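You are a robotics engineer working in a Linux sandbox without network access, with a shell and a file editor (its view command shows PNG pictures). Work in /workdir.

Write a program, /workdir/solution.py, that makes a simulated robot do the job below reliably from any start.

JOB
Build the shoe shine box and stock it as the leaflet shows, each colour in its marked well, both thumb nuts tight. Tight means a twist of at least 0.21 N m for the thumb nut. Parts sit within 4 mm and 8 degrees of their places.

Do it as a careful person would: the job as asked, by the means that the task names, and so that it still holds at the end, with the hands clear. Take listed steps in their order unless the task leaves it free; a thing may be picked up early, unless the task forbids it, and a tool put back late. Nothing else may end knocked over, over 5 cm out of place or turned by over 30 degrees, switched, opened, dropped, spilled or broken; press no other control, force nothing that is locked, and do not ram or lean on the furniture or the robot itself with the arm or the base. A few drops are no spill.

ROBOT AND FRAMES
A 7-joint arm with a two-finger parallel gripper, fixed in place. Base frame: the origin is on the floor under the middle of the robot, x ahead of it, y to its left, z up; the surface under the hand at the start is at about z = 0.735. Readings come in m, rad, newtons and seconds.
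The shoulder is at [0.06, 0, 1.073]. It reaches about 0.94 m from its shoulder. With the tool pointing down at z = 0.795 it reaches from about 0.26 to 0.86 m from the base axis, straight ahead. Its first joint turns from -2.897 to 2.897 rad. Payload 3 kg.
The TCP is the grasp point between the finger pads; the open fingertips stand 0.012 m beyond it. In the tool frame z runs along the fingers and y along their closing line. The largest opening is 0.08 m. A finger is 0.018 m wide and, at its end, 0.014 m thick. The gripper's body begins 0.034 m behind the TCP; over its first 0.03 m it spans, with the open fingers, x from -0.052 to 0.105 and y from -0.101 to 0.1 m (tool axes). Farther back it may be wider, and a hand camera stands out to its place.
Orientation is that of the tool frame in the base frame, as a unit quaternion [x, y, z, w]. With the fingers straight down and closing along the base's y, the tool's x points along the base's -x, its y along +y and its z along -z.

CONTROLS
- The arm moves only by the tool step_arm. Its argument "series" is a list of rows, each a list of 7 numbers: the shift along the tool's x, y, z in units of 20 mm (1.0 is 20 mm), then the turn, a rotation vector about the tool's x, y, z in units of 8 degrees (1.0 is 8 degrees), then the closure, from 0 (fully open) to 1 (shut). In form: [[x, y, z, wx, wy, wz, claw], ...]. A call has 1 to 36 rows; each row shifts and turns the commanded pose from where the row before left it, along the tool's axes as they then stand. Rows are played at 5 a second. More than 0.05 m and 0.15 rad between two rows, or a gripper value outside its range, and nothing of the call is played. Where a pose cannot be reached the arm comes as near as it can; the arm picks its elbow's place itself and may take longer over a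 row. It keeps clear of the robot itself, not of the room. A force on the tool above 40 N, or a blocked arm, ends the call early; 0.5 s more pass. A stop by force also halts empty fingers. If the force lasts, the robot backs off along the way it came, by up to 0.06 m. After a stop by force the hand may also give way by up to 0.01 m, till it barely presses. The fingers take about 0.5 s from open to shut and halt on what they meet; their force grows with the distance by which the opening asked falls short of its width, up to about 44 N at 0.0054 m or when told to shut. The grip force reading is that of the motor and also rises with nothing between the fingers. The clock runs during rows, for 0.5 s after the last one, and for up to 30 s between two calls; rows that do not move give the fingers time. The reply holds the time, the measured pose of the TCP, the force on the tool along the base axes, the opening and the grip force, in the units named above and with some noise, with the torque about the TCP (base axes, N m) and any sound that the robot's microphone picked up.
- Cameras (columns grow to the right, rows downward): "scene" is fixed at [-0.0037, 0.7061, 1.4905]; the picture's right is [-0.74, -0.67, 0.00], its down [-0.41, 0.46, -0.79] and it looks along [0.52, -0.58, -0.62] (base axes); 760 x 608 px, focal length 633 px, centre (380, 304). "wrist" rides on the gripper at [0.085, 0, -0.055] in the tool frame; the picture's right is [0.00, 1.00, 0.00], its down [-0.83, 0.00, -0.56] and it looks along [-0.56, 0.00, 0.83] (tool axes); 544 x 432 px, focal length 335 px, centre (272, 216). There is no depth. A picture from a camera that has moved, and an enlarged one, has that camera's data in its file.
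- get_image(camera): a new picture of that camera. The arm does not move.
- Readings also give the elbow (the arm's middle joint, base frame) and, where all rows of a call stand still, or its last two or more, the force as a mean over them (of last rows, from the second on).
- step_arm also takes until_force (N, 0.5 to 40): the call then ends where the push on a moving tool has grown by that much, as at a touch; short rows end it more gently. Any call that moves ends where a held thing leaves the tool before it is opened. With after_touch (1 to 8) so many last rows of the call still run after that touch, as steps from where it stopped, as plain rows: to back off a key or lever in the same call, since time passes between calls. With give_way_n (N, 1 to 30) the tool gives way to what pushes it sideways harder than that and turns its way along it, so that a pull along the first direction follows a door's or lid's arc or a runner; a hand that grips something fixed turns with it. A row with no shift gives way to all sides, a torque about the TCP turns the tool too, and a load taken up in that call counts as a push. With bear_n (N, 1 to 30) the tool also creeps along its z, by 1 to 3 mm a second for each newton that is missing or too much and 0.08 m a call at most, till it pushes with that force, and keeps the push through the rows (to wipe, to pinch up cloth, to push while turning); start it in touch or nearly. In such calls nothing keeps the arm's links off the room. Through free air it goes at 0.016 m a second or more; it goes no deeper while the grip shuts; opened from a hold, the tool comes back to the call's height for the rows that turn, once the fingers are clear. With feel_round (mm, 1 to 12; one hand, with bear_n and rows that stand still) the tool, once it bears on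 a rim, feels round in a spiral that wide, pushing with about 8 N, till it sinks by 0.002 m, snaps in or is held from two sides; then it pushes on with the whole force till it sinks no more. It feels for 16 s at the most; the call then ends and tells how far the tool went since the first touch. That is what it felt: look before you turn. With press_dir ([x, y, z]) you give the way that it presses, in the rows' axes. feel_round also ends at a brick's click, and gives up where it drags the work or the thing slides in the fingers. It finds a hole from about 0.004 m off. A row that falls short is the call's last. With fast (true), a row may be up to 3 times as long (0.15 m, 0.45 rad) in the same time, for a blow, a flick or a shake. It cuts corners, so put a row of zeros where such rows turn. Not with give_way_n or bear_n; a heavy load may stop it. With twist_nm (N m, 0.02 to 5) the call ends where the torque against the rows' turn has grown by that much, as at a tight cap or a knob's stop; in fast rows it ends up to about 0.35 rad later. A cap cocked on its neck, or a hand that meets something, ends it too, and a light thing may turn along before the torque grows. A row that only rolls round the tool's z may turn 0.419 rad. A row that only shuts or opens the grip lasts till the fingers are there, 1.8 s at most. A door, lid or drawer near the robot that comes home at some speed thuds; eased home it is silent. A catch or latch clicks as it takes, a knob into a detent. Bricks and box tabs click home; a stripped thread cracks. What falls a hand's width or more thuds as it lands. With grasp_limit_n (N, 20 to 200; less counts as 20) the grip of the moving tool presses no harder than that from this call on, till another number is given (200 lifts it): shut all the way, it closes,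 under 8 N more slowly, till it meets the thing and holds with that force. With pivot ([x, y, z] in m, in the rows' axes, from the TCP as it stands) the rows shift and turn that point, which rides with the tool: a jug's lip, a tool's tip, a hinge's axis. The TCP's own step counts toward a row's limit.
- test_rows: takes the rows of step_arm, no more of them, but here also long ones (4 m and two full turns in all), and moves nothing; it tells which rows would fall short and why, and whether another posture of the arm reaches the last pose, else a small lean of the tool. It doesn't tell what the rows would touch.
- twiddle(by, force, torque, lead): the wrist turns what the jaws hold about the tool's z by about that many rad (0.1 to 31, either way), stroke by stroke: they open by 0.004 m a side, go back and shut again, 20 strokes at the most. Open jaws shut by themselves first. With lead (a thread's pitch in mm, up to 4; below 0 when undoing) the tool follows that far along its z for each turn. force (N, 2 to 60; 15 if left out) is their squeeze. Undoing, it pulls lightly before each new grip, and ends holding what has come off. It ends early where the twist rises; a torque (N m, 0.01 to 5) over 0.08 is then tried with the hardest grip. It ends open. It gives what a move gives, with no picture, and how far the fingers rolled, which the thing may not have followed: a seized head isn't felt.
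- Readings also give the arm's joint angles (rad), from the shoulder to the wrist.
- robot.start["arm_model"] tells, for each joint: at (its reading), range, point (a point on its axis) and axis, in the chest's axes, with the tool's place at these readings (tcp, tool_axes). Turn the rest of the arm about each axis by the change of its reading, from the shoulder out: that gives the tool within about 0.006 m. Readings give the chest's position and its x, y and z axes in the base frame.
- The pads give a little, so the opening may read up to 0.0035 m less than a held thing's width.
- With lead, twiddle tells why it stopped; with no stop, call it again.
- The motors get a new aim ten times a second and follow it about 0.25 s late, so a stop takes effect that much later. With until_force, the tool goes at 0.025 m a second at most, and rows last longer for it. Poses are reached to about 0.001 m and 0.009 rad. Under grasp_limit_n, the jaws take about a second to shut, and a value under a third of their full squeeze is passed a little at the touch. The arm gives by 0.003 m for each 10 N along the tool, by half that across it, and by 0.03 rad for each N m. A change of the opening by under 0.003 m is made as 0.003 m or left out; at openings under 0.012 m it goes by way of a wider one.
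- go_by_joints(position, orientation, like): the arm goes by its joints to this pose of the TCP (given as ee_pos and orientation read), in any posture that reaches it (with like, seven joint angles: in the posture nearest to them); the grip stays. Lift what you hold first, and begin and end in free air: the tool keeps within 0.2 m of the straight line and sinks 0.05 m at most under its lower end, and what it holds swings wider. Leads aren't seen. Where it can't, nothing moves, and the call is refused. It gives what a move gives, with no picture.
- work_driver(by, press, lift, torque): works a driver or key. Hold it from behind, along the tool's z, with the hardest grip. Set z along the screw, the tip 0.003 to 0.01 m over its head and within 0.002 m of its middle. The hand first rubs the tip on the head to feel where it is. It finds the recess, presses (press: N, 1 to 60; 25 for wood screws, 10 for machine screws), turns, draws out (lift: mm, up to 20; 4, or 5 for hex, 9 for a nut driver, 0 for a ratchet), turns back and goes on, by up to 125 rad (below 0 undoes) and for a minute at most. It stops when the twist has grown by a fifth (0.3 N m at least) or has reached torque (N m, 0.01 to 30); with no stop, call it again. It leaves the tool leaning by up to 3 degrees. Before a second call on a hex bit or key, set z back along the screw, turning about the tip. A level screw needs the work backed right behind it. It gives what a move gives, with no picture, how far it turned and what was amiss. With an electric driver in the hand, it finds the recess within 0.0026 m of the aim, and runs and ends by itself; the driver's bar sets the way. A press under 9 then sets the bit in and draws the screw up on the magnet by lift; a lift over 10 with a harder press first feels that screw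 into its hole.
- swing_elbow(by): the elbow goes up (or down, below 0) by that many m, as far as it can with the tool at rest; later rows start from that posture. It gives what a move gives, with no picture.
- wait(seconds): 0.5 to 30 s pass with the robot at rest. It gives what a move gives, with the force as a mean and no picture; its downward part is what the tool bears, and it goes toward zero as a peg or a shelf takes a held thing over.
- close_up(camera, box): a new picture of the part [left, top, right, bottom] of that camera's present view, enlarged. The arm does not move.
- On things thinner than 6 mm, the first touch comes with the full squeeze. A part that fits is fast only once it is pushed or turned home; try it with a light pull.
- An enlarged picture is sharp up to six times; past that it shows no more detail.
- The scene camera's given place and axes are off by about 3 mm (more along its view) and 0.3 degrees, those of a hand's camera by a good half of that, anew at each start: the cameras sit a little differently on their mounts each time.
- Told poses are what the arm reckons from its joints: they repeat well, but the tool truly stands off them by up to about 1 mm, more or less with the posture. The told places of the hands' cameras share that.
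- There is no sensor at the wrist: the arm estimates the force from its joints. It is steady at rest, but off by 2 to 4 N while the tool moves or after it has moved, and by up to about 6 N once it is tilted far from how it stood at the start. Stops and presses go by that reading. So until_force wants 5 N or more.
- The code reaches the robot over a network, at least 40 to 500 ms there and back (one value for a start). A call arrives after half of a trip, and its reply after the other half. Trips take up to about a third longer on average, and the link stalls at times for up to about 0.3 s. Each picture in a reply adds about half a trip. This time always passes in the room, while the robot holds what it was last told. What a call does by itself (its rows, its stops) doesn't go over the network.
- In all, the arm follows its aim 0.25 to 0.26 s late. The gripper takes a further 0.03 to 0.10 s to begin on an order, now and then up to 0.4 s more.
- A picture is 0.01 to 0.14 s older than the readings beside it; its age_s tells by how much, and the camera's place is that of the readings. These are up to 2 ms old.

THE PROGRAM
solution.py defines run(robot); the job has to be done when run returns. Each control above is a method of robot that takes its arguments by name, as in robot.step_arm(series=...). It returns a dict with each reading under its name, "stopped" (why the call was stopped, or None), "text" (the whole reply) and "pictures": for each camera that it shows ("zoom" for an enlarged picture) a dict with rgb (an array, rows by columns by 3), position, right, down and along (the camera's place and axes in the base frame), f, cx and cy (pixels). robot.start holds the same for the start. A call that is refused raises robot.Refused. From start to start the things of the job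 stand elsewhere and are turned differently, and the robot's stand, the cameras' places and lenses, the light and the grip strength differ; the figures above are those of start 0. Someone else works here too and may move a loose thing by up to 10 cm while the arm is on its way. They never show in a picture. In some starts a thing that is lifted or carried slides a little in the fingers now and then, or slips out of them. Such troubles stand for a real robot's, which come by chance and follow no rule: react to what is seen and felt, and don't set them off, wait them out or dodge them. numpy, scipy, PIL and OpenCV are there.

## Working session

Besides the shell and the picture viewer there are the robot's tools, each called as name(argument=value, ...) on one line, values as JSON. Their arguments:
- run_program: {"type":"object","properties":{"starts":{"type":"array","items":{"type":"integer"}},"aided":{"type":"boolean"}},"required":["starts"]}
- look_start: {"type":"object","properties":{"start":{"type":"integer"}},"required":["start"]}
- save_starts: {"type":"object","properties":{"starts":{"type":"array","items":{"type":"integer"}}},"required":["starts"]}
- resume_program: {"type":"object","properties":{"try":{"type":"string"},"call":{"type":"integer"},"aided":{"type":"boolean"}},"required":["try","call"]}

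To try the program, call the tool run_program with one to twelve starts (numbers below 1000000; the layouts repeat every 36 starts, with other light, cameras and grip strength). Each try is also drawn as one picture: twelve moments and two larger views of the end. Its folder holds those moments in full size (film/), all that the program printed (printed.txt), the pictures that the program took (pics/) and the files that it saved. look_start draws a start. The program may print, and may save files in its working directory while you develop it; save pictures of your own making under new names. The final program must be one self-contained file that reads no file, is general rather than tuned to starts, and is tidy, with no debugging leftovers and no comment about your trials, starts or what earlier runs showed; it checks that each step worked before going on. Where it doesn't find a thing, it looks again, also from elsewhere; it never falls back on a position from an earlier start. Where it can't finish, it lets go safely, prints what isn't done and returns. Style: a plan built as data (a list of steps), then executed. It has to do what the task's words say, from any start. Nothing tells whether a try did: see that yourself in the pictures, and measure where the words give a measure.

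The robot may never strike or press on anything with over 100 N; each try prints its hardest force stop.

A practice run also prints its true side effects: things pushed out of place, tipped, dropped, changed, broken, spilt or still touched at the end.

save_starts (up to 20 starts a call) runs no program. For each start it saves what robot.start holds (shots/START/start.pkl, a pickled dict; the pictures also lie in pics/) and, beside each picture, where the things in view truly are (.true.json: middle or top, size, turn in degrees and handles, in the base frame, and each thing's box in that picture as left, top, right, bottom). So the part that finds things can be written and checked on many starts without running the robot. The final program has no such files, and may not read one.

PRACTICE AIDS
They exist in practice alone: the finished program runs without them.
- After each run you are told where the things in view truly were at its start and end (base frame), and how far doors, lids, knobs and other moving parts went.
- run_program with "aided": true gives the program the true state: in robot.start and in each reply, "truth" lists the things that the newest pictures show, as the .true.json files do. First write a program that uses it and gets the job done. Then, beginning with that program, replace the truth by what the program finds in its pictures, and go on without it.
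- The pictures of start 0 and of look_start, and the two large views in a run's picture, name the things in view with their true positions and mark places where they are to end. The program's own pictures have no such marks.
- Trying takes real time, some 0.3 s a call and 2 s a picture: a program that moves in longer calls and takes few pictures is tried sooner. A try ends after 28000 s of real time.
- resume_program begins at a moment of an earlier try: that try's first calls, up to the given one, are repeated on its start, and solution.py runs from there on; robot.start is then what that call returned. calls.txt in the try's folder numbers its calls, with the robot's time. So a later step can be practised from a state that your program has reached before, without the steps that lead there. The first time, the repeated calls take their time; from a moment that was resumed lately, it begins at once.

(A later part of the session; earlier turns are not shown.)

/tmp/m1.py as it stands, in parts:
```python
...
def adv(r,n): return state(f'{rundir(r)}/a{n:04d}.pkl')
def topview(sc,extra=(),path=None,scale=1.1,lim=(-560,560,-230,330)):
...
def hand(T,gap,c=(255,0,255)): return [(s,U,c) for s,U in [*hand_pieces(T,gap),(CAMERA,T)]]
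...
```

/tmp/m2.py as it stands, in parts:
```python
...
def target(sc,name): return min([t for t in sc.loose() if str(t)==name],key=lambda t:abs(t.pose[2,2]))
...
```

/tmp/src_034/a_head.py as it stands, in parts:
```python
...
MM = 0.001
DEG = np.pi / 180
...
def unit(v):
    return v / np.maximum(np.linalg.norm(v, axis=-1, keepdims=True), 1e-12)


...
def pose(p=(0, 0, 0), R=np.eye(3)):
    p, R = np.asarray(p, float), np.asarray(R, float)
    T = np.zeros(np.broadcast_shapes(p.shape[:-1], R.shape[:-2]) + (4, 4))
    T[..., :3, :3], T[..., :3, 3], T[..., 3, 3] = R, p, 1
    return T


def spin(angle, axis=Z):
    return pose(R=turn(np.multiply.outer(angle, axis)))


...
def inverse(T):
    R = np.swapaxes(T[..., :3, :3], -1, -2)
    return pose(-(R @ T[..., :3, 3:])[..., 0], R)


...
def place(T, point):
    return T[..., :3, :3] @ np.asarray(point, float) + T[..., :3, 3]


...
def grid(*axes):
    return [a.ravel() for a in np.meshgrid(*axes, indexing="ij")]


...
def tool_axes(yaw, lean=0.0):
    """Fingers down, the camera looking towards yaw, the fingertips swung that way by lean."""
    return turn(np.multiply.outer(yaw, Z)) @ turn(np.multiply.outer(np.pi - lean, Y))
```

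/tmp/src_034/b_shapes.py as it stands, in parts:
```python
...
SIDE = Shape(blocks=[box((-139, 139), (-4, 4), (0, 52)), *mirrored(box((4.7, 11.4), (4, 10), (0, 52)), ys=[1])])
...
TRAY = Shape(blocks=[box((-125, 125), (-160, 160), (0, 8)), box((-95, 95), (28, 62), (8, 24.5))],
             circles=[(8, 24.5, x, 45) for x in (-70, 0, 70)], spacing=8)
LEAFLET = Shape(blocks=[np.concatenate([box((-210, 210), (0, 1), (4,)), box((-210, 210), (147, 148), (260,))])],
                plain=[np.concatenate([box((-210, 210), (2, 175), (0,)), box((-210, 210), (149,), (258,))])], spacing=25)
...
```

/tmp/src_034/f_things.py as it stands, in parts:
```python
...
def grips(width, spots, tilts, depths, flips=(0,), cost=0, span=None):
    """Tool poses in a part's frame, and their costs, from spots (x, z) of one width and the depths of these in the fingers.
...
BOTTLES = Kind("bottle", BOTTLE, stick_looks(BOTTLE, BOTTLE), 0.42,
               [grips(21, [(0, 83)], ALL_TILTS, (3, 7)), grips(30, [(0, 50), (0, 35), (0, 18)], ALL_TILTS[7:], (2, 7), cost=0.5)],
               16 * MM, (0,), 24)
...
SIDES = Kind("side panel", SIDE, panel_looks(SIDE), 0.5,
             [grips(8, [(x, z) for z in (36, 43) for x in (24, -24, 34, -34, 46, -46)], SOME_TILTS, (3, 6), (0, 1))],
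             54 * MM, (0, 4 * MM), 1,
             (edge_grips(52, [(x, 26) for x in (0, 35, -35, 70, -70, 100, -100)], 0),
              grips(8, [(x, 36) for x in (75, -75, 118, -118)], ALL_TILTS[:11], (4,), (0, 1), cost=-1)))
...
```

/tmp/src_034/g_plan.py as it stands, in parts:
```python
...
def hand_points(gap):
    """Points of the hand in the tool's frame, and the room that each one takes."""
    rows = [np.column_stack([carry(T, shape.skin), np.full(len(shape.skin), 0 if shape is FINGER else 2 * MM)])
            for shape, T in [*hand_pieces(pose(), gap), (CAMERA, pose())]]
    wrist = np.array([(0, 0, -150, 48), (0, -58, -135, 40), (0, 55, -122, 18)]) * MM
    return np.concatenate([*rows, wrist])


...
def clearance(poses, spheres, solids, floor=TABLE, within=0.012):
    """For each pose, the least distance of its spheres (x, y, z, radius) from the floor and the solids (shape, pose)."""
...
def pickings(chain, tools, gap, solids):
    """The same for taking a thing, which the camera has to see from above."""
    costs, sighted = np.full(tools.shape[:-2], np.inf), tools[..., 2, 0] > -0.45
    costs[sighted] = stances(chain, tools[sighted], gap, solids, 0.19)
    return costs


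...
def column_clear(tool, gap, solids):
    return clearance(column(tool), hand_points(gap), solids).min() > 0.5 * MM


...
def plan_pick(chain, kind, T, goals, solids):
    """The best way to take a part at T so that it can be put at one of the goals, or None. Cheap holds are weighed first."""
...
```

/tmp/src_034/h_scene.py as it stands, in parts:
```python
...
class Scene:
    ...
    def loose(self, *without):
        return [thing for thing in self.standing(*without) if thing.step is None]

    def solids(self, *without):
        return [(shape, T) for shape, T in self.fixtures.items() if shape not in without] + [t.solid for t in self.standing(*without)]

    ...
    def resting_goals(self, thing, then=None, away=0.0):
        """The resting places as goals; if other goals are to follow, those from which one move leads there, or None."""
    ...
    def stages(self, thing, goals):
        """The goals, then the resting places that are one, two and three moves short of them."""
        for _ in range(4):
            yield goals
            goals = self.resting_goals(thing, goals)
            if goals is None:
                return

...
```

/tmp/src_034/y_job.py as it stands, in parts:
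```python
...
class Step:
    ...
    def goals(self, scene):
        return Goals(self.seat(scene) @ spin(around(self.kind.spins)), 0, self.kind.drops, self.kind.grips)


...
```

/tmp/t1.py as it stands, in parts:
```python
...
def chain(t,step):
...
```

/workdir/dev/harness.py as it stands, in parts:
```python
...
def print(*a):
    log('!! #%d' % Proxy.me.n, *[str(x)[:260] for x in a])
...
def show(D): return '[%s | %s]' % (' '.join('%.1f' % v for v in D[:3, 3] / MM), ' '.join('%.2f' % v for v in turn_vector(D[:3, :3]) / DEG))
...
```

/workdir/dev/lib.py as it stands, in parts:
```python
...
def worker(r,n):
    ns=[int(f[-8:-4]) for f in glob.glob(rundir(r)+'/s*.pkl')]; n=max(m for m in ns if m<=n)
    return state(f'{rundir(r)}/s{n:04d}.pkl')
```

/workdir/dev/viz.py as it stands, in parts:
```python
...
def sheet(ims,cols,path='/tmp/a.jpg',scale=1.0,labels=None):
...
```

```bash
cd /workdir; cat src/d_sight.py src/e_search.py; cat /tmp/d9.py /tmp/lay.py; head -c 1500 /tmp/d1.py
```

```text
# ---------------------------------------------------------------------------------------------- seeing

def hand_pieces(tool, gap):
    """The hand as shapes with their poses."""
    return [(PALM, tool), *[(FINGER, tool @ spin(side) @ pose(gap / 2 * Y)) for side in (0, np.pi)]]


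def camera_pose(picture):
    axes = np.transpose([picture[name] for name in ("right", "down", "along")])
    return pose(picture["position"], Rotation.from_matrix(axes).as_matrix())


class View:
    """One picture of the hand camera, which rides on the tool at the pose lens."""

    def __init__(self, picture, tool, gap, lens):
        self.rgb, self.tool, self.gap, self.pose = picture["rgb"], tool, gap, tool @ lens
        self.f, self.centre = picture["f"], np.array([picture["cx"], picture["cy"]]) - 0.5
        self.blurs = {}

    @property
    def eye(self):
        return self.pose[:3, 3]

    def blurred(self, sigma):
        sigma = 0.7 * 1.2 ** np.round(np.log(np.clip(sigma / 0.7, 1, 4)) / np.log(1.2))
        if sigma not in self.blurs:
            self.blurs = {**dict(list(self.blurs.items())[-1:]), sigma: cv2.GaussianBlur(self.rgb.astype(np.float32), (0, 0), sigma)}
        return self.blurs[sigma]

    def project(self, points):
        lens = np.array([[self.f, 0, self.centre[0]], [0, self.f, self.centre[1]], Z]) @ inverse(self.pose)[:3]
        local = lens[:, :3].astype(points.dtype) @ points.reshape(-1, 3).T + lens[:, 3:].astype(points.dtype)
        return np.stack(local[:2] / np.maximum(local[2], MM), -1).reshape(points.shape[:-1] + (2,))

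    def frames(self, pixels, border=2):
        return ((pixels > border) & (pixels < np.array(self.rgb.shape[1::-1]) - 1 - border)).all(-1)

    def shows(self, points, blockers=()):
        """Which points lie in the picture, with neither the hand nor a blocker (shape, pose) in front."""
        seen = self.frames(self.project(points))
        for margin, pieces in ((1.5 * MM, hand_pieces(self.tool, self.gap)), (0.7 * MM, blockers)):
            for shape, T in pieces:
                seen[seen] = ~shape.hides(place(inverse(T), self.eye), carry(inverse(T), points[seen]), margin)
        return seen


def sample(image, pixels):
    """The image's values at pixels (rows, columns, 2)."""
    return cv2.remap(image, pixels.astype(np.float32), None, cv2.INTER_LINEAR, borderMode=cv2.BORDER_REPLICATE)


def sample_many(image, pixels):
    return np.concatenate([sample(image, pixels[first:first + 30000]) for first in range(0, len(pixels), 30000)])


Marks = namedtuple("Marks", "points across pixel offsets strengths")


def edge_marks(view, shape, T, blockers, reach):
    """For each visible edge point of the shape, the colour steps that the picture has within reach across the edge."""
    points, directions, printed = shape.edges(place(inverse(T), view.eye))
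    points, directions = carry(T, points), directions @ T[:3, :3].T
    seen = view.shows(points, blockers) & (np.linalg.norm(np.cross(unit(points - view.eye), directions), axis=1) > 0.25)
    points, directions, printed = points[seen], directions[seen], printed[seen]
    if len(points) == 0:
        return Marks(points, points, np.zeros(0), np.zeros((0, 31)), np.zeros((0, 31)))
    across = unit(np.cross(points - view.eye, directions))
    pixels = view.project(points)
    sideways, along = [(view.project(points + 0.1 * MM * way) - pixels) / (0.1 * MM) for way in (across, directions)]
    pixel = 1 / np.linalg.norm(sideways, axis=1)
    stride = np.maximum(reach / 16, 0.6 * pixel)[:, None]
    steps = np.arange(-18, 19)
    track = pixels[:, None] + (steps * stride)[..., None] * sideways[:, None]
    image = view.blurred(np.median(stride[:, 0] / pixel))
    colours = np.mean([sample(image, track + k * unit(along)[:, None]) for k in (-2.4, -1.2, 0, 1.2, 2.4)], 0)
    slope, ridge = colours[:, 3:-1] - colours[:, 1:-3], colours[:, 2:-2] - (colours[:, 4:] + colours[:, :-4]) / 2
    change = np.linalg.norm(np.where(printed[:, None, None], ridge, slope), axis=2)
    before, here, after = change[:, :-2], change[:, 1:-1], change[:, 2:]
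    peak = (here > before) & (here >= after) & view.frames(track[:, 3:-3], 0)
    offsets = (steps[3:-3] + peak * 0.5 * (before - after) / np.minimum(before - 2 * here + after, -1e-6)) * stride
    contrast = (here / (4 + 0.06 * colours[:, 3:-3].mean(2))) ** 2
    return Marks(points, across, pixel, offsets, peak * contrast / (1 + contrast))


def agree(marks, slopes, leeway, start, reach):
    """The step that lays the edges on their marks, held towards start by the leeway of each of its values."""
    step = np.zeros(len(leeway))
    noise = np.hypot(0.6 * marks.pixel, 0.2 * MM)
    for share in (0.5, 0.35, 0.25, 0.18, 0.12, 0.12):
        spread = np.maximum(share * reach, 1.3 * noise)
        miss = marks.offsets - (slopes @ step)[:, None]
        belief = marks.strengths * np.exp(-0.5 * (miss / spread[:, None]) ** 2)
        belief = belief ** 2 / ((belief ** 2).sum(1, keepdims=True) + 0.05)
        weighted = slopes / (spread ** 2)[:, None]
        step = np.linalg.solve(weighted.T @ (slopes * belief.sum(1)[:, None]) + np.diag(leeway ** -2.0),
                               weighted.T @ (belief * marks.offsets).sum(1) + start / leeway ** 2)
    miss = (marks.offsets - (slopes @ step)[:, None]) / (1.6 * noise[:, None])
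    return step, (marks.strengths * np.exp(-0.5 * miss ** 2)).max(1)


def slopes_of(marks, T):
    """How far each edge point moves across its edge as the frame T is nudged."""
    return np.hstack([marks.across @ T[:3, :3], np.cross(marks.points - T[:3, 3], marks.across) @ T[:3, :3]])


def step_between(A, B):
    D = inverse(A) @ B
    return np.concatenate([D[:3, 3], turn_vector(D[:3, :3])])


def joined(marks):
    return Marks(*(np.concatenate(part) for part in zip(*marks)))


class Fit(namedtuple("Fit", "pose quality count")):
    """A pose, the share of its edge points that the pictures show, and their number."""

    @property
    def weight(self):
        return self.quality * self.count / (self.count + 60)


def fit(shape, T, views, leeway, blockers=(), reaches=(5, 3, 1.5, 1.5), centre=None):
    """The pose near T at which the shape's edges lie on those in the views, and the share of them that do.

    The leeway is in millimetres and degrees, along and about the axes of the centre, a frame that is fixed to the shape.
    """
    leeway, centre = np.array(leeway) * np.repeat([MM, DEG], 3) + 1e-7, pose(shape.middle) if centre is None else centre
    first = T = T @ centre
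    for reach in reaches:
        marks = joined(edge_marks(view, shape, T @ inverse(centre), blockers, reach * MM) for view in views)
        step, matches = agree(marks, slopes_of(marks, T), leeway, step_between(T, first), reach * MM)
        T = nudged(T, step)
    return Fit(T @ inverse(centre), matches.sum() / (len(matches) + 3), len(matches))


def best_fit(shape, starts, views, leeway, blockers=(), centre=None):
    """The best of the fits from many starting poses."""
    rough = sorted((fit(shape, T, views, leeway, (), (5, 3), centre) for T in starts), key=lambda f: -f.weight)
    kept = leaders(carry(np.array([f.pose for f in rough]), shape.corners), -np.arange(len(rough), dtype=float), MM, 5)
    return max((fit(shape, rough[i].pose, views, leeway, blockers, (3, 2, 1.5, 1), centre) for i in kept), key=lambda f: f.weight)


def calibrate(T, views, blockers):
    """Fits the base together with the camera's place on its mount; corrects the views and returns both."""
    leeway = np.array([20, 20, 0.5, 0.02, 0.02, 10, 3, 3, 3, 0.3, 0.3, 0.3]) * np.tile(np.repeat([MM, DEG], 3), 2)
    first, mount = T, pose()
    for reach in np.array([8, 5, 3, 2, 1.5, 1.5]) * MM:
        marks = [edge_marks(view, BASE, T, blockers, reach) for view in views]
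        slopes = np.concatenate([np.hstack([slopes_of(m, T), -slopes_of(m, view.pose)]) for m, view in zip(marks, views)])
        start = np.concatenate([step_between(T, first), step_between(mount, pose())])
        step, matches = agree(joined(marks), slopes, leeway, start, reach)
        T, mount = nudged(T, step[:6]), nudged(mount, step[6:])
        for view in views:
            view.pose = nudged(view.pose, step[6:])
    return Fit(T, matches.mean(), len(matches)), mount


# ---------------------------------------------------------------------------------------------- searching

# Each paint is a few tones, as mean and spread of (brightness, warmth, redness) against the bare table's.
PAINTS = {
    "wood": [((-0.03, -0.03, 0), (0.13, 0.035, 0.012)), ((-0.15, 0.03, 0), (0.16, 0.04, 0.014)),
             ((-0.35, 0.1, 0.05), (0.14, 0.04, 0.015)), ((-0.65, 0.11, 0.05), (0.17, 0.05, 0.02)),
             ((-0.5, 0.22, 0.11), (0.2, 0.07, 0.022)), ((-0.7, 0.1, 0.12), (0.2, 0.08, 0.022))],
    "black": [((-1.6, -0.25, 0.05), (0.45, 0.13, 0.035)), ((-0.8, -0.17, 0.02), (0.3, 0.09, 0.03))],
    "brown": [((-1.2, 0.25, 0.2), (0.4, 0.19, 0.047)), ((-0.4, 0, 0.13), (0.25, 0.11, 0.035))],
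    "cream": [((0.1, -0.15, 0), (0.13, 0.04, 0.013)), ((-0.3, -0.08, 0), (0.22, 0.04, 0.016))],
    "white": [((0.22, -0.34, 0.03), (0.13, 0.04, 0.013)), ((-0.1, -0.29, 0.04), (0.2, 0.06, 0.015))],
    "blue": [((-0.7, -1.1, -0.03), (0.3, 0.28, 0.06))],
    "yellow": [((-0.4, 0.7, -0.22), (0.3, 0.2, 0.08))],
    "red": [((-0.8, 0.43, 0.66), (0.25, 0.13, 0.16))],
    "green": [((-0.65, -0.43, -0.57), (0.25, 0.15, 0.17))],
}


def paint_maps(view):
    """The picture's tones, and for each paint how likely (0 to 255) each pixel is to show it."""
    red, green, blue = np.moveaxis(np.log(cv2.GaussianBlur(view.rgb.astype(np.float32), (0, 0), 0.8) + 8), 2, 0)
    tones = np.stack([green, red - blue, red - 1.6 * green + 0.6 * blue], -1)
    some = tones[::3, ::3].reshape(-1, 3)
    wood = some[(np.abs(some[:, 1] - 0.45) < 0.25) & (np.abs(some[:, 2] + 0.05) < 0.08)]
    wood = wood if len(wood) > 100 else some
    tones -= np.median(wood[wood[:, 0] >= np.percentile(wood[:, 0], 60)], 0)
    odds = {paint: sum((1 + (((tones - np.float32(mean)) / np.float32(spread)) ** 2).sum(-1) / 8) ** -5 / np.float32(np.prod(spread))
                       for mean, spread in known) for paint, known in PAINTS.items()}
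    odds["wood"] *= 2
    total = sum(odds.values()) + 0.3
    odds["steel"] = odds["white"] + odds["black"]
    return (tones / (0.25, 0.12, 0.08)).astype(np.float16), {paint: (255 * value / total).astype(np.uint8) for paint, value in odds.items()}


class Survey:
    """Several views of one stretch of table, searched for things that rest no higher than the top."""

    def __init__(self, views, top=0.037):
        self.views, self.top = views, top
        self.tones, self.paints = zip(*map(paint_maps, views))
        self.clear = [self._clear(view) for view in views]
        self.random = np.random.default_rng(0)
        spots = np.array([view.eye + view.pose[:3, 2] * (TABLE - view.eye[2]) / view.pose[2, 2] for view in views])
        self.xs, self.ys = (np.arange(low - 0.35, high + 0.35, 4 * MM) for low, high in zip(spots.min(0), spots.max(0)[:2]))

    @staticmethod
    def _clear(view):
        """1 for the pixels that no finger hides."""
        clear = np.ones(view.rgb.shape[:2], np.float32)
        for finger, T in hand_pieces(view.tool, view.gap)[1:]:
            pixels = view.project(carry(T, finger.skin + 2 * MM * finger.normals))
            cv2.fillConvexPoly(clear, cv2.convexHull(pixels.astype(np.int32)), 0)
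        return cv2.copyMakeBorder(clear[1:-1, 1:-1], 1, 1, 1, 1, cv2.BORDER_CONSTANT, value=0)

    def _plane(self, height):
        return np.stack(np.broadcast_arrays(self.xs, self.ys[:, None], TABLE + height), -1).astype(np.float32)

    def _slants(self, height):
        """The edges that the views show on a level plane, as strength times (cos, sin) of twice their angle."""
        total, count = 0, 1.0
        for view, clear in zip(self.views, self.clear):
            pixels = view.project(self._plane(height))
            image = np.log(sample(cv2.GaussianBlur(view.rgb, (0, 0), 1.2), pixels).astype(np.float32) + 30)
            dx, dy = (cv2.Sobel(image, cv2.CV_32F, *way) for way in ((1, 0), (0, 1)))
            slant = np.stack([(dy * dy - dx * dx).sum(2), -2 * (dx * dy).sum(2)], -1)
            seen = cv2.erode(sample(clear, pixels), np.ones((3, 3)))[..., None]
            total, count = total + seen * slant / (np.linalg.norm(slant, axis=2, keepdims=True) + 0.5), count + seen
        return cv2.GaussianBlur(total / count, (0, 0), 0.6)

    def by_outline(self, shape, heights=(0,), avoid=(), count=5):
        """The level poses, at one of the heights and clear of the poses to avoid, at which the level edges match best."""
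        points, directions, _ = shape.edges(Z)
        lying = np.abs(directions[:, 2]) < 0.01
        points, directions, half = points[lying], directions[lying], int(np.linalg.norm(shape.high[:2]) / (4 * MM)) + 2
        tiers = np.round(points[:, 2] / (4 * MM)) * 4 * MM
        found, taken = [], sum(np.linalg.norm(self._plane(0) - T[:3, 3], axis=2) < 0.22 for T in avoid)
        for height in heights:
            fields = {tier: cv2.split(self._slants(height + tier)) for tier in np.unique(tiers) if (tiers == tier).sum() > 40}
            for yaw in around(120):
                cells = np.round(carry(spin(yaw), points)[:, :2] / (4 * MM)).astype(int) + half
                angles, score = 2 * (heading(directions) + yaw), np.float32(-1e3 * taken)
                for tier, field_pair in fields.items():
                    for slants, wanted in zip(field_pair, (np.cos(angles), np.sin(angles))):
                        kernel = np.zeros((2 * half + 1,) * 2, np.float32)
                        kernel[cells[tiers == tier, 1], cells[tiers == tier, 0]] = wanted[tiers == tier]
                        score = score + cv2.filter2D(slants, -1, kernel, borderType=cv2.BORDER_CONSTANT)
                for _ in range(2):
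                    _, best, _, (column, row) = cv2.minMaxLoc(score)
                    found.append((best, flat(self.xs[column], self.ys[row], yaw, TABLE + height)))
                    cv2.circle(score, (column, row), 15, -1e3, -1)
        scores, poses = (np.array(part) for part in zip(*found))
        return poses[leaders(carry(poses, np.array([shape.low, shape.high])), scores, 0.03, count)]

    def _likeness(self, shape, poses, images, width):
        """How clearly the paint ends at the shape's outline, looking this far to either side, for each pose."""
        scores, count = 0, 0.7
        points, first, second = np.moveaxis(self.random.permutation(shape.rims)[:250 if width > 3 * MM else None], 1, 0).astype(np.float32)
        inward, poses = min(width, 0.15 * np.median(shape.high - shape.low)), poses.astype(np.float32)
        for view, image, clear in zip(self.views, images, self.clear):
            eyes = place(inverse(poses), view.eye).astype(np.float32)
            a, b = (eyes @ normals.T - (normals * points).sum(1) for normals in (first, second))
            which, rim = np.nonzero((a * b < 0) | (np.arange(len(points)) == 0))
            outward = unit(first[rim] * np.abs(b[which, rim, None]) + second[rim] * np.abs(a[which, rim, None]))
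            at, outward = (np.einsum("nij,nj->ni", poses[which, :3, :3], v) for v in (points[rim], outward))
            pixels = view.project((at + poses[which, :3, 3])[:, None] + np.float32([[-inward], [width]]) * outward[:, None])
            values = sample_many(image, pixels)
            step, seen = values[:, 0] - values[:, 1], sample_many(clear, pixels[:, :1])[:, 0]
            contrast = np.einsum("ni,ni->n", step[:, :3], step[:, :3])
            merit = 0.45 * step[:, 3] + 0.15 * values[:, 0, 3] + 0.4 * contrast / (1 + contrast)
            total, shown, merit = (np.bincount(which, v, len(poses)) for v in (None, seen, seen * merit))
            weight = np.clip(2 * shown / total - 0.5, 0, 1)
            scores, count = scores + weight * merit / (shown + 1e-9), count + weight
        return scores / count

    def spots(self, shape, paint, count):
        """The points in space at which the views agree on a patch of the paint."""
        width = np.median(shape.high - shape.low) / (4 * MM)
        heights = np.arange(0.012, max(shape.high[2], self.top) + 0.008, 0.009)
        layers = []
        for height in heights:
            total, seen = 0, 1.0
            for view, paints, clear in zip(self.views, self.paints, self.clear):
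                pixels = view.project(self._plane(height))
                image, shown = sample(paints[paint], pixels).astype(np.float32), sample(clear, pixels)
                patch = cv2.blur(image, (3, 3)) - cv2.blur(image, (int(1.5 * width) * 2 + 1,) * 2)
                total, seen = total + shown * np.sqrt(np.maximum(patch, 0)), seen + shown
            layers.append(total / seen * (1 - height))
        best, layer = np.max(layers, 0), np.argmax(layers, 0)
        spots = []
        for _ in range(count):
            column, row = cv2.minMaxLoc(best)[3]
            spots.append((self.xs[column], self.ys[row], TABLE + heights[layer[row, column]]))
            cv2.circle(best, (column, row), int(max(width, 7)), 0, -1)
        return np.array(spots)

    def _scatter(self, shape, spots, attitudes, tries):
        """Poses in these attitudes at which the shape takes in one of the spots."""
        poses = pose(np.repeat(spots, tries, 0), np.resize(attitudes, (tries * len(spots), 3, 3)))
        return poses @ pose(-shape.middle + self.random.uniform(-0.35, 0.35, (len(poses), 3)) * (shape.high - shape.low))

    def _ground(self, shape, poses):
        """Brings the poses between the table and the top, and returns how high they were."""
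        lowest = (poses[:, 2, :3] @ shape.corners.T).min(1) + poses[:, 2, 3] - TABLE - shape.low[2]
        poses[:, 2, 3] += np.clip(lowest, -MM, self.top) - lowest
        return lowest

    def _vary(self, shape, poses, spread, count):
        """For each pose, itself and some random ones near it."""
        steps = self.random.normal(size=(len(poses), count, 6)) * spread
        steps[:, 0] = 0
        return (nudged((poses @ pose(shape.middle))[:, None], steps) @ pose(-shape.middle)).reshape(-1, 4, 4)

    def _images(self, paint):
        return [np.dstack([tones, (0.65 * paints[paint] + 0.35 * (255 - paints["wood"])) / 255]).astype(np.float32)
                for tones, paints in zip(self.tones, self.paints)]

    def by_paint(self, look, paint, spots, count, hints=()):
        """The poses near the spots or the hints (poses) at which the look's outline suits the paint best, and how well."""
        shape, size, images = look.shape, look.shape.high - look.shape.low, self._images(paint)
        poses = np.array([*self._scatter(shape, spots, look.attitudes, 40 + 4 * len(look.attitudes)), *hints])
        ends = shape.middle + np.outer((-0.5, 0.5), size[2] * Z if len(shape.profile) else size * X)
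        spread = np.concatenate([0.35 + np.minimum(size, 0.2) / 0.1, 1.4 * np.array(look.sway) / size.max()])
        for stride in np.geomspace(max(0.01, 0.13 * np.median(size)), MM, 8 + int(size.max() / 0.05)):
            scores = -2 * np.clip(self._ground(shape, poses) - 0.01, 0, 0.02)
            scores += self._likeness(shape, poses, images, MM + 0.45 * stride)
            kept = leaders(carry(poses, ends), scores, 0.015 + 0.03 * (stride < 2 * MM), count + int(min(stride, 0.01) / MM))
            best = poses[kept], scores[kept]
            poses = self._vary(shape, poses[kept], stride * spread, 24)
        return best

    def _cover(self, shape, poses, images, count):
        """The sum of the images over the shape's silhouette, in units of its largest face as seen from 0.4 m."""
        points, poses, total = self.random.permutation(shape.skin)[:count].astype(np.float32), poses.astype(np.float32), 0
        for view, image in zip(self.views, images):
            rays, faces = place(inverse(poses), view.eye) - shape.middle, 1 / (shape.high - shape.low)
            area = np.abs(unit(rays)) @ faces / faces.max() * 0.4 ** 2 / (rays ** 2).sum(1)
            total = total + area * sample_many(image, view.project(carry(poses, points))).mean(1)
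        return total / len(self.views)

    def by_cover(self, shape, paint, spots, count, known):
        """The poses, in any attitude, at which a panel covers most of the paint that the known things (shape, pose) leave."""
        images = [(paints[paint] / np.float32(255) - 0.45) * clear for paints, clear in zip(self.paints, self.clear)]
        for view, image in zip(self.views, images):
            for other, T in [(other, T) for other, T in known if other.high[0] == shape.high[0]]:
                outline = cv2.convexHull(view.project(carry(T, other.skin + MM * other.normals)).astype(np.int32))
                np.minimum(image, cv2.fillConvexPoly(np.ones_like(image), outline, 0), out=image)
        size = shape.high - shape.low
        spread = np.concatenate([np.ones(3), 1.4 / np.sqrt((size ** 2).sum() - size ** 2)])
        poses, brood = self._scatter(shape, spots, Rotation.random(2400, self.random).as_matrix(), 2400 // len(spots)), 1
        for stride, survivors in zip(np.geomspace(0.016, 0.8 * MM, 24), np.geomspace(200, count, 24).round().astype(int)):
            blurred = [cv2.GaussianBlur(image, (0, 0), min(stride * view.f / 0.8, 8)) for view, image in zip(self.views, images)]
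            self._ground(shape, poses)
            scores = self._cover(shape, poses, blurred, 120 if stride > 3 * MM else 400)
            kept = scores.reshape(-1, brood).argmax(1) + np.arange(0, len(scores), brood)
            best, brood = poses[kept[np.argsort(-scores[kept])[:survivors]]], 16
            poses = self._vary(shape, best, stride * spread, brood)
        return best, self._likeness(shape, best, self._images(paint), 1.5 * MM)

    def share(self, shape, T, paint):
        """How much of what the views show of the shape has the paint."""
        total, count = 0, 1e-6
        points, normals = carry(T, shape.skin), shape.normals @ T[:3, :3].T
        for view, paints, clear in zip(self.views, self.paints, self.clear):
            pixels = view.project(points)[None]
            weight = np.maximum((normals * unit(view.eye - points)).sum(1) - 0.3, 0) * sample(clear, pixels)[0]
            total, count = total + weight @ sample(paints[paint], pixels)[0] / 255, count + weight.sum()
        return total / count


def leaders(marks, scores, apart, count):
    """The indices of the best scores whose marks (points) lie apart."""
    scores, kept = scores.copy(), []
    while len(kept) < count and scores.max() > -np.inf:
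        kept.append(scores.argmax())
        scores[np.linalg.norm(marks - marks[kept[-1]], axis=2).max(1) < apart] = -np.inf
    return kept
import sys; sys.path.insert(0,'/tmp')
from d7 import *
P={**pickle.load(open('/tmp/poses0.pkl','rb')),**pickle.load(open('/tmp/poses1.pkl','rb'))}
PLAN[12].seat = at(8, 0, 14, 90)
D=data()
def case(i):
    e=D[i]; k=e['kind']; v=state(f"{rundir(e['run'])}/p{e['first'][0]:04d}.pkl"); v[0].fx,v[0].things=v[1],v[2]; w,sc=scene_for(e,v[0])
    t=[t for t in sc.things if t.kind is k and t.paint==e['paint'] and t.pose is None and t.near is not None][-1]; t.pose=P[i]
    return w,sc,t,[s for s in PLAN if s.kind is k][0]
if __name__=='__main__':
  for i in sorted(P):
    if (i%2!=int(sys.argv[1])) or (len(sys.argv)>2 and str(i) not in sys.argv[2:]): continue
    w,sc,t,step=case(i); t0=time.time(); res='NONE'
    if t.kind.round and t.pose[2,2]>.99: continue
    for n,goals in enumerate(sc.stages(t,step.goals(sc))):
        m=plan_pick(w.arm.chain,t,goals,sc.solids(t))
        if m: res='stage %d cost %.1f w%.0f'%(n,m.cost,m.grips.width/MM); break
    else:
        if plan_pick(w.arm.chain,t,sc.resting_goals(t),sc.solids(t)): res='only rest'
        elif plan_push(w.arm.chain,t,sc.resting_goals(t),sc.solids(t)): res='push'
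    print(i,t.kind.name[:4],(place(inverse(sc.base),t.centre)/MM).round(),'xyz up',t.pose[2,:3].round(2),res,'t %.0f'%(time.time()-t0),flush=True)
import sys; sys.path.insert(0,'/workdir/dev')
from lib import *
import json
ims=[];lb=[]
for k in map(int,sys.argv[1:]):
    s=pickle.load(open(f'/workdir/shots/{k}/start.pkl','rb')); p=s['pictures']['scene']
    tr=json.load(open(glob.glob(f'/workdir/shots/{k}/pics/*scene*.true.json')[0]))
    tr=tr if isinstance(tr,list) else tr['things']
    b=[t for t in tr if t['name']=='shine box base'][0]
    v=View(p,pose(),0,camera_pose(p))
    ims.append(crop(v,np.array(b['centre'])-.05*Z,r=.33,n=480)); lb.append(str(k))
sheet(ims,3,labels=lb)
import sys; sys.path.insert(0,'/workdir/dev')
from lib import *
def data(runs='031'):
    out=[]
    for d in sorted(glob.glob(f'/workdir/runs/{runs}_start*')):
        r=os.path.basename(d).replace('_start','_')
        for e in state(d+'/data.pkl'): e['run']=r; out.append(e)
    return out
if __name__=='__main__':
    D=data(); ims=[];lb=[]
    for i,e in enumerate(D):
        if e['kind'].round == (sys.argv[1]=='r') and e.get('near'):
            ims.append(cv2.resize(pic(e['run'],e['near'][0]).rgb,(272,216) if sys.argv[1]!='r' else (204,162),interpolation=cv2.INTER_AREA)); lb.append('%d %s'%(i,e['kind'].name[:6]))
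    sheet(ims,6 if sys.argv[1]!='r' else 8,labels=lb); print(len(D),len(ims))
```

```bash
cd /workdir; python /tmp/lay.py 2 13 19 33 15 20; ls runs/033_start78/s*.pkl | tr '\n' ' '; grep -h '^!!\|STEP' runs/032_start55/log.txt | cut -c1-150 | head -30
```

```text
runs/033_start78/s0000.pkl runs/033_start78/s0047.pkl runs/033_start78/s0083.pkl runs/033_start78/s0119.pkl runs/033_start78/s0154.pkl runs/033_start78/s0415.pkl runs/033_start78/s0621.pkl runs/033_start78/s0660.pkl runs/033_start78/s0733.pkl runs/033_start78/s0773.pkl runs/033_start78/s0813.pkl runs/033_start78/s0847.pkl runs/033_start78/s0887.pkl runs/033_start78/s0894.pkl runs/033_start78/s0930.pkl runs/033_start78/s0949.pkl runs/033_start78/s0974.pkl runs/033_start78/s1020.pkl runs/033_start78/s1065.pkl runs/033_start78/s1113.pkl runs/033_start78/s1151.pkl STEP 0  finding the base and the parts call 0 cpu 3
STEP 1 cream a tin into its well call 48 cpu 30
STEP 2 brown a tin into its well call 88 cpu 38
STEP 3 black a tin into its well call 124 cpu 44
STEP 4 white a bottle into its well call 160 cpu 49
!! #175 lost white bottle near [0.69 0.14 0.8 ]
!! #175 a bottle into its well: the white bottle has left the fingers
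STEP 4 white a bottle into its well call 176 cpu 51
STEP 5 blue a bottle into its well call 220 cpu 56
!! #229 push blue bottle
!! #229 a bottle into its well: there is no way to take the blue bottle
STEP 5 blue a bottle into its well call 230 cpu 84
!! #242 push blue bottle
!! #242 a bottle into its well: there is no way to take the blue bottle
STEP 5 blue a bottle into its well call 243 cpu 112
!! #255 push blue bottle
!! #255 a bottle into its well: there is no way to take the blue bottle
STEP 5 blue a bottle into its well call 256 cpu 141
!! #268 push blue bottle
!! #268 a bottle into its well: there is no way to take the blue bottle
STEP 5 blue a bottle into its well call 269 cpu 168
!! #281 push blue bottle
!! #281 a bottle into its well: there is no way to take the blue bottle
STEP 5 blue a bottle into its well call 282 cpu 192
!! #294 push blue bottle
!! #294 a bottle into its well: there is no way to take the blue bottle
STEP 5 blue a bottle into its well call 295 cpu 222
!! #307 push blue bottle
!! #307 a bottle into its well: there is no way to take the blue bottle
STEP 5 blue a bottle into its well call 308 cpu 252
```

View /tmp/a.jpg

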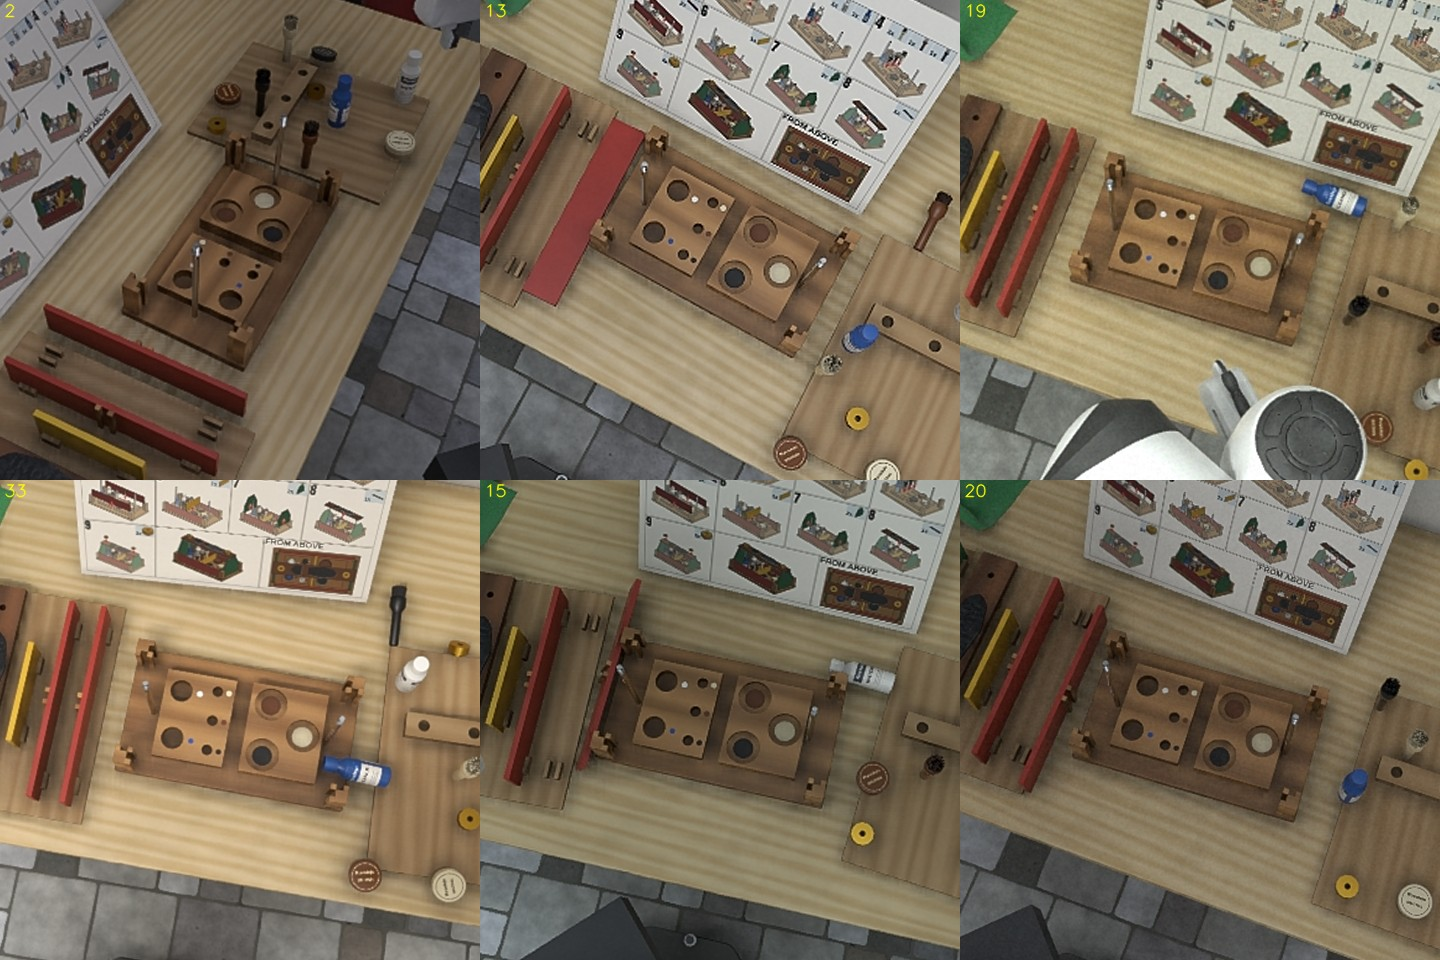

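```bash
cd /workdir; cat > /tmp/n1.py <<'E'
import sys; sys.path.insert(0,'/tmp')
from m2 import *
w=worker('032_55',294); sc=w.scene; t=target(sc,'blue bottle'); B=inverse(sc.base)
print('shoulder',place(B,w.arm.chain.shoulder), 'bottle',show(B@t.pose), (B@t.pose)[:3,2], 'leaflet',show(B@sc.fixtures[LEAFLET]),'tray',show(B@sc.fixtures[TRAY]))
print(w.arm.chain.low,w.arm.chain.high)
sheet([topview(sc,scale=1.5,lim=(-420,520,-230,330))],1)
E
python /tmp/n1.py; cat /tmp/m5.py | head -50
```

```text
shoulder [-0.024 -0.635  0.338] bottle [206.2 132.1 15.2 | 65.66 -75.39 -74.07] [-0.992  0.129 -0.011] leaflet [51.6 181.7 -0.5 | -0.01 0.01 -1.64] tray [325.3 -32.0 -0.5 | -0.01 0.01 -2.47]
[-2.862 -1.728 -2.862  0.105 -2.862 -0.576 -3.648] [2.862 1.728 2.862 3.037 2.862 3.124 2.077]
import sys; sys.path.insert(0,'/tmp')
from m2 import *
w=worker('032_55',294); sc=w.scene; t=target(sc,'blue bottle'); S=sc.solids(t,*sc.loose(t)); chain=w.arm.chain
print(chain.low,chain.high)
_st=stances
def stances(chain,tools,gap,solids,lift):
    c=clearance(tools,hand_points(gap),solids); tl=tools[c>.8*MM]
    q,room=chain.postures(tl); ab,re=chain.solve(shifted(tl,lift*way_up(tl)),q,12); ac=arm_clearance(chain,q,solids)
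    seen=set()
    for T,qq,r,a,e,k in zip(tl,q,room,ab,re,ac):
        L=inverse(sc.base)@T; key=(round(float(heading(-L[:3,0]*-1)/DEG)),round(float(np.arcsin(L[2,0])/DEG)))
        if key in seen or len(seen)>13: continue
        seen.add(key); print('   cam yaw,lean',key,'room %.2f'%r,qq.round(1),'above %.2f'%chain.room(a),e,'arm %.0f'%(k/MM))
    return _st(chain,tools,gap,solids,lift)
import lib; lib.stances=stances
for i,sh in enumerate(shoves(t.kind,t.pose)):
    if i in (3,7):
        print(i); s=stroke(w.arm.chain,t.kind,t.pose,sh,S)
```

View /tmp/a.jpg

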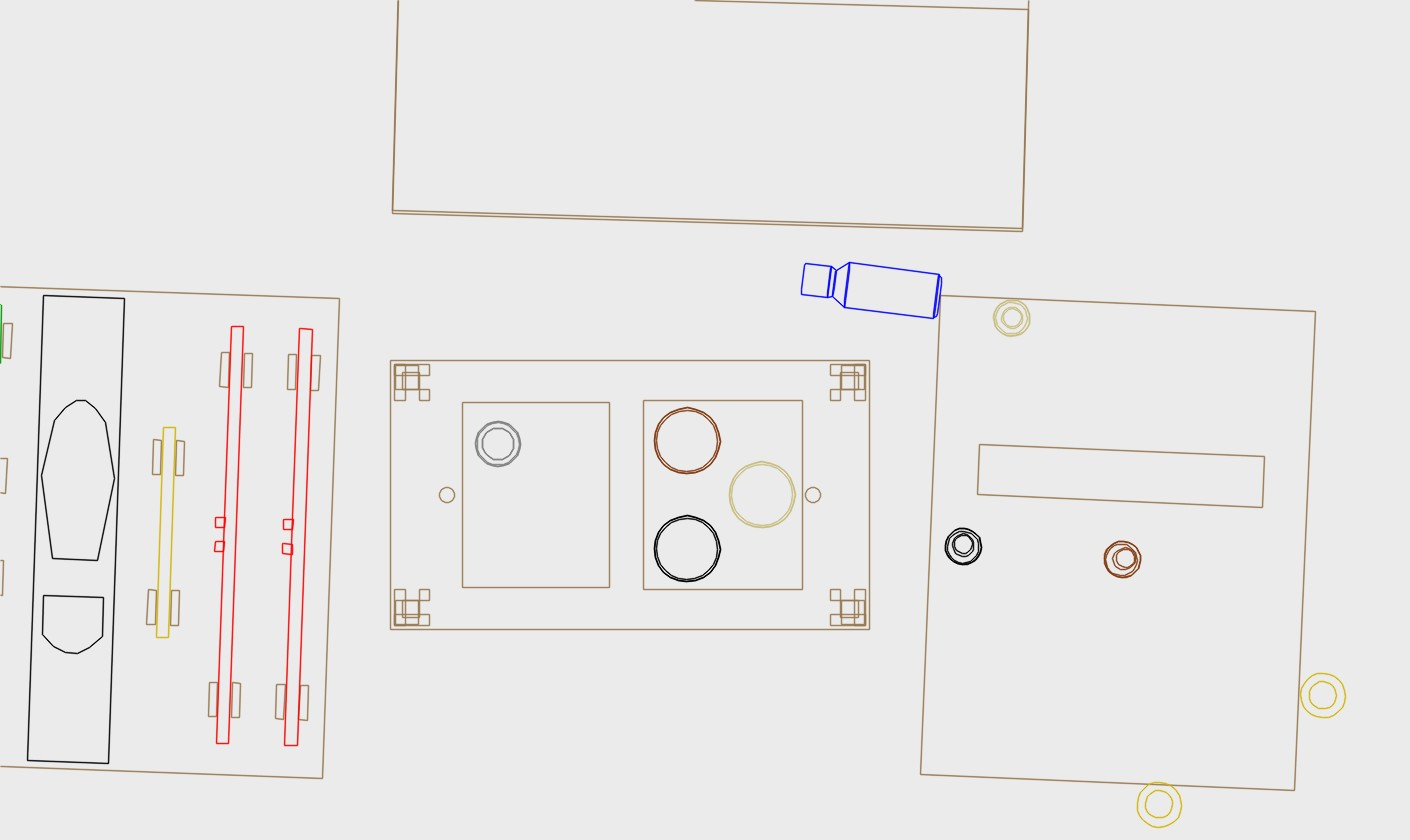

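```bash
cd /workdir; cat > /tmp/n2.py <<'E'
import sys; sys.path.insert(0,'/tmp')
from m2 import *
def brute(w,t,spots,S):
    sc=w.scene; chain=w.arm.chain
    T=t.pose; ax=T[:3,2]; up=unit(Z-ax*ax[2]); T=pose(T[:3,3],np.column_stack([up,np.cross(ax,up),ax]))
    out=[]
    for width,zs in spots:
      for mis in (0,):
        z,tilt,roll,depth,flip=grid(zs,np.array([50,60,70,80,90,100,110,120,130]),np.arange(-36,37,3),(7,9.5),(0,1))
        H=spin(roll*DEG)@pose(np.outer(z*MM,Z))@pose(R=tool_axes(0*tilt,-tilt*DEG))@spin(flip*np.pi)@pose(np.outer(-depth*MM,Z))
        tools=T@H; gap=(width+7)*MM
        c=clearance(tools,hand_points(gap),S); cost=np.full(len(c),np.inf); ok=c>.8*MM
        cost[ok]=pickings(chain,tools[ok],gap,S)
        print(width,'clear',ok.sum(),'max %.1f'%(c.max()/MM),'finite',np.isfinite(cost).sum())
        for i in np.argsort(cost)[:5]:
            if np.isfinite(cost[i]): print('   z',z[i],'tilt',tilt[i],'roll',roll[i],'depth',depth[i],'flip',flip[i],'c %.1f cost %.1f'%(c[i]/MM,cost[i]),column_clear(tools[i],gap,S))
if __name__=='__main__':
  for r,n,name in (('032_55',294,'blue bottle'),('033_74',378,'black dauber'),('033_105',401,'cream dauber'),('033_105',401,'black dauber')):
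    w=worker(r,n); t=target(w.scene,name); sc=w.scene; B=inverse(sc.base)
    print(r,name,place(B,t.centre),(B@t.pose)[:3,2],'shoulder',place(B,w.arm.chain.shoulder),'leaflet',show(B@sc.fixtures[LEAFLET]))
    brute(w,t,[(30,(10,14,18,26,35,50)),(21,(83,))] if t.kind is BOTTLES else [(14,(8,15,25,38)),(24,(65,))],sc.solids(t,*sc.loose(t)))
E
time python /tmp/n2.py
```

```text
032_55 blue bottle [0.161 0.138 0.015] [-0.992  0.129 -0.011] shoulder [-0.024 -0.635  0.338] leaflet [51.6 181.7 -0.5 | -0.01 0.01 -1.64]
30 clear 12 max 1.8 finite 0
21 clear 0 max -6.4 finite 0
033_74 black dauber [0.131 0.187 0.011] [-0.984 -0.15   0.097] shoulder [-0.071 -0.558  0.34 ] leaflet [-39.4 221.8 -1.3 | -0.28 -0.16 -0.92]
14 clear 0 max -3.5 finite 0
24 clear 0 max -2.3 finite 0
033_105 cream dauber [0.06  0.189 0.011] [-0.976  0.198  0.087] shoulder [-0.039 -0.57   0.339] leaflet [-59.2 206.2 -0.0 | -0.08 0.03 4.36]
14 clear 0 max -2.1 finite 0
24 clear 0 max -3.7 finite 0
033_105 black dauber [0.195 0.205 0.01 ] [-0.056  0.997  0.045] shoulder [-0.039 -0.57   0.339] leaflet [-59.2 206.2 -0.0 | -0.08 0.03 4.36]
14 clear 361 max 7.3 finite 123
   z 15 tilt 90 roll 0 depth 9.5 flip 1 c 6.2 cost 0.2 True
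   z 15 tilt 90 roll -3 depth 9.5 flip 1 c 4.9 cost 0.3 True
   z 38 tilt 100 roll 0 depth 9.5 flip 1 c 5.8 cost 0.3 True
   z 25 tilt 100 roll 0 depth 9.5 flip 1 c 5.2 cost 0.4 True
   z 15 tilt 90 roll 3 depth 9.5 flip 1 c 4.9 cost 0.4 True
24 clear 94 max 7.0 finite 33
   z 65 tilt 110 roll 0 depth 9.5 flip 1 c 5.7 cost 0.6 True
   z 65 tilt 110 roll -3 depth 9.5 flip 1 c 4.1 cost 0.9 True
   z 65 tilt 110 roll 3 depth 9.5 flip 1 c 4.1 cost 1.0 True
   z 65 tilt 110 roll 0 depth 7.0 flip 1 c 3.4 cost 1.3 True
   z 65 tilt 100 roll -6 depth 9.5 flip 1 c 4.0 cost 1.3 True
real	0m12.399s
user	0m22.176s
sys	0m0.661s
```

```bash
cd /workdir; cat > /tmp/n3.py <<'E'
import sys; sys.path.insert(0,'/tmp')
from m2 import *
w=adv('030_13',54); sc=w.scene; B=inverse(sc.base); chain=w.arm.chain
reds=sorted([t for t in sc.things if t.kind is SIDES],key=lambda t:abs(t.pose[2,2])); t,o=reds
print(show(B@t.pose),(B@t.pose)[2,:3],place(B,chain.shoulder))
ex=[]
for label,S in (('all',sc.solids(t)),('no red',sc.solids(t,o)),('no loose',sc.solids(t,*sc.loose(t)))):
    if label=='no red': o.pose=STEP10.seat(sc); o.step=STEP10; S=sc.solids(t)
    t0=time.time(); g=sc.resting_goals(t); m=plan_pick(chain,t.kind,t.pose,g,S); print(label,len(g.poses),m and (m.cost,m.grips.width,show(m.hold),show(B@m.end)),time.time()-t0)
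    if m and not ex: ex=hand(m.tool,m.gap)+[(SIDE,m.end@inverse(m.hold),(255,128,0))]+hand(m.end,.06,(0,170,170))
for k,g in enumerate(sc.stages(t,STEP11.goals(sc))):
    m=plan_pick(chain,t.kind,t.pose,g,sc.solids(t)); print(k,len(g.poses),m and (m.cost,m.grips.width,show(m.hold)),flush=True)
sheet([topview(sc,ex,scale=1.3,lim=(-560,520,-330,330))],1)
E
time python /tmp/n3.py
```

```text
[-215.8 -50.8 9.4 | -70.51 67.00 -67.41] [ 0.002 -1.     0.004] [-0.042 -0.606  0.338]
all 18 None 0.4018518924713135
no red 28 None 0.3895127773284912
no loose 28 None 0.37409377098083496
0 1 None
1 16 None
2 28 None
3 28 None
real	0m55.695s
user	1m13.128s
sys	0m0.172s
```

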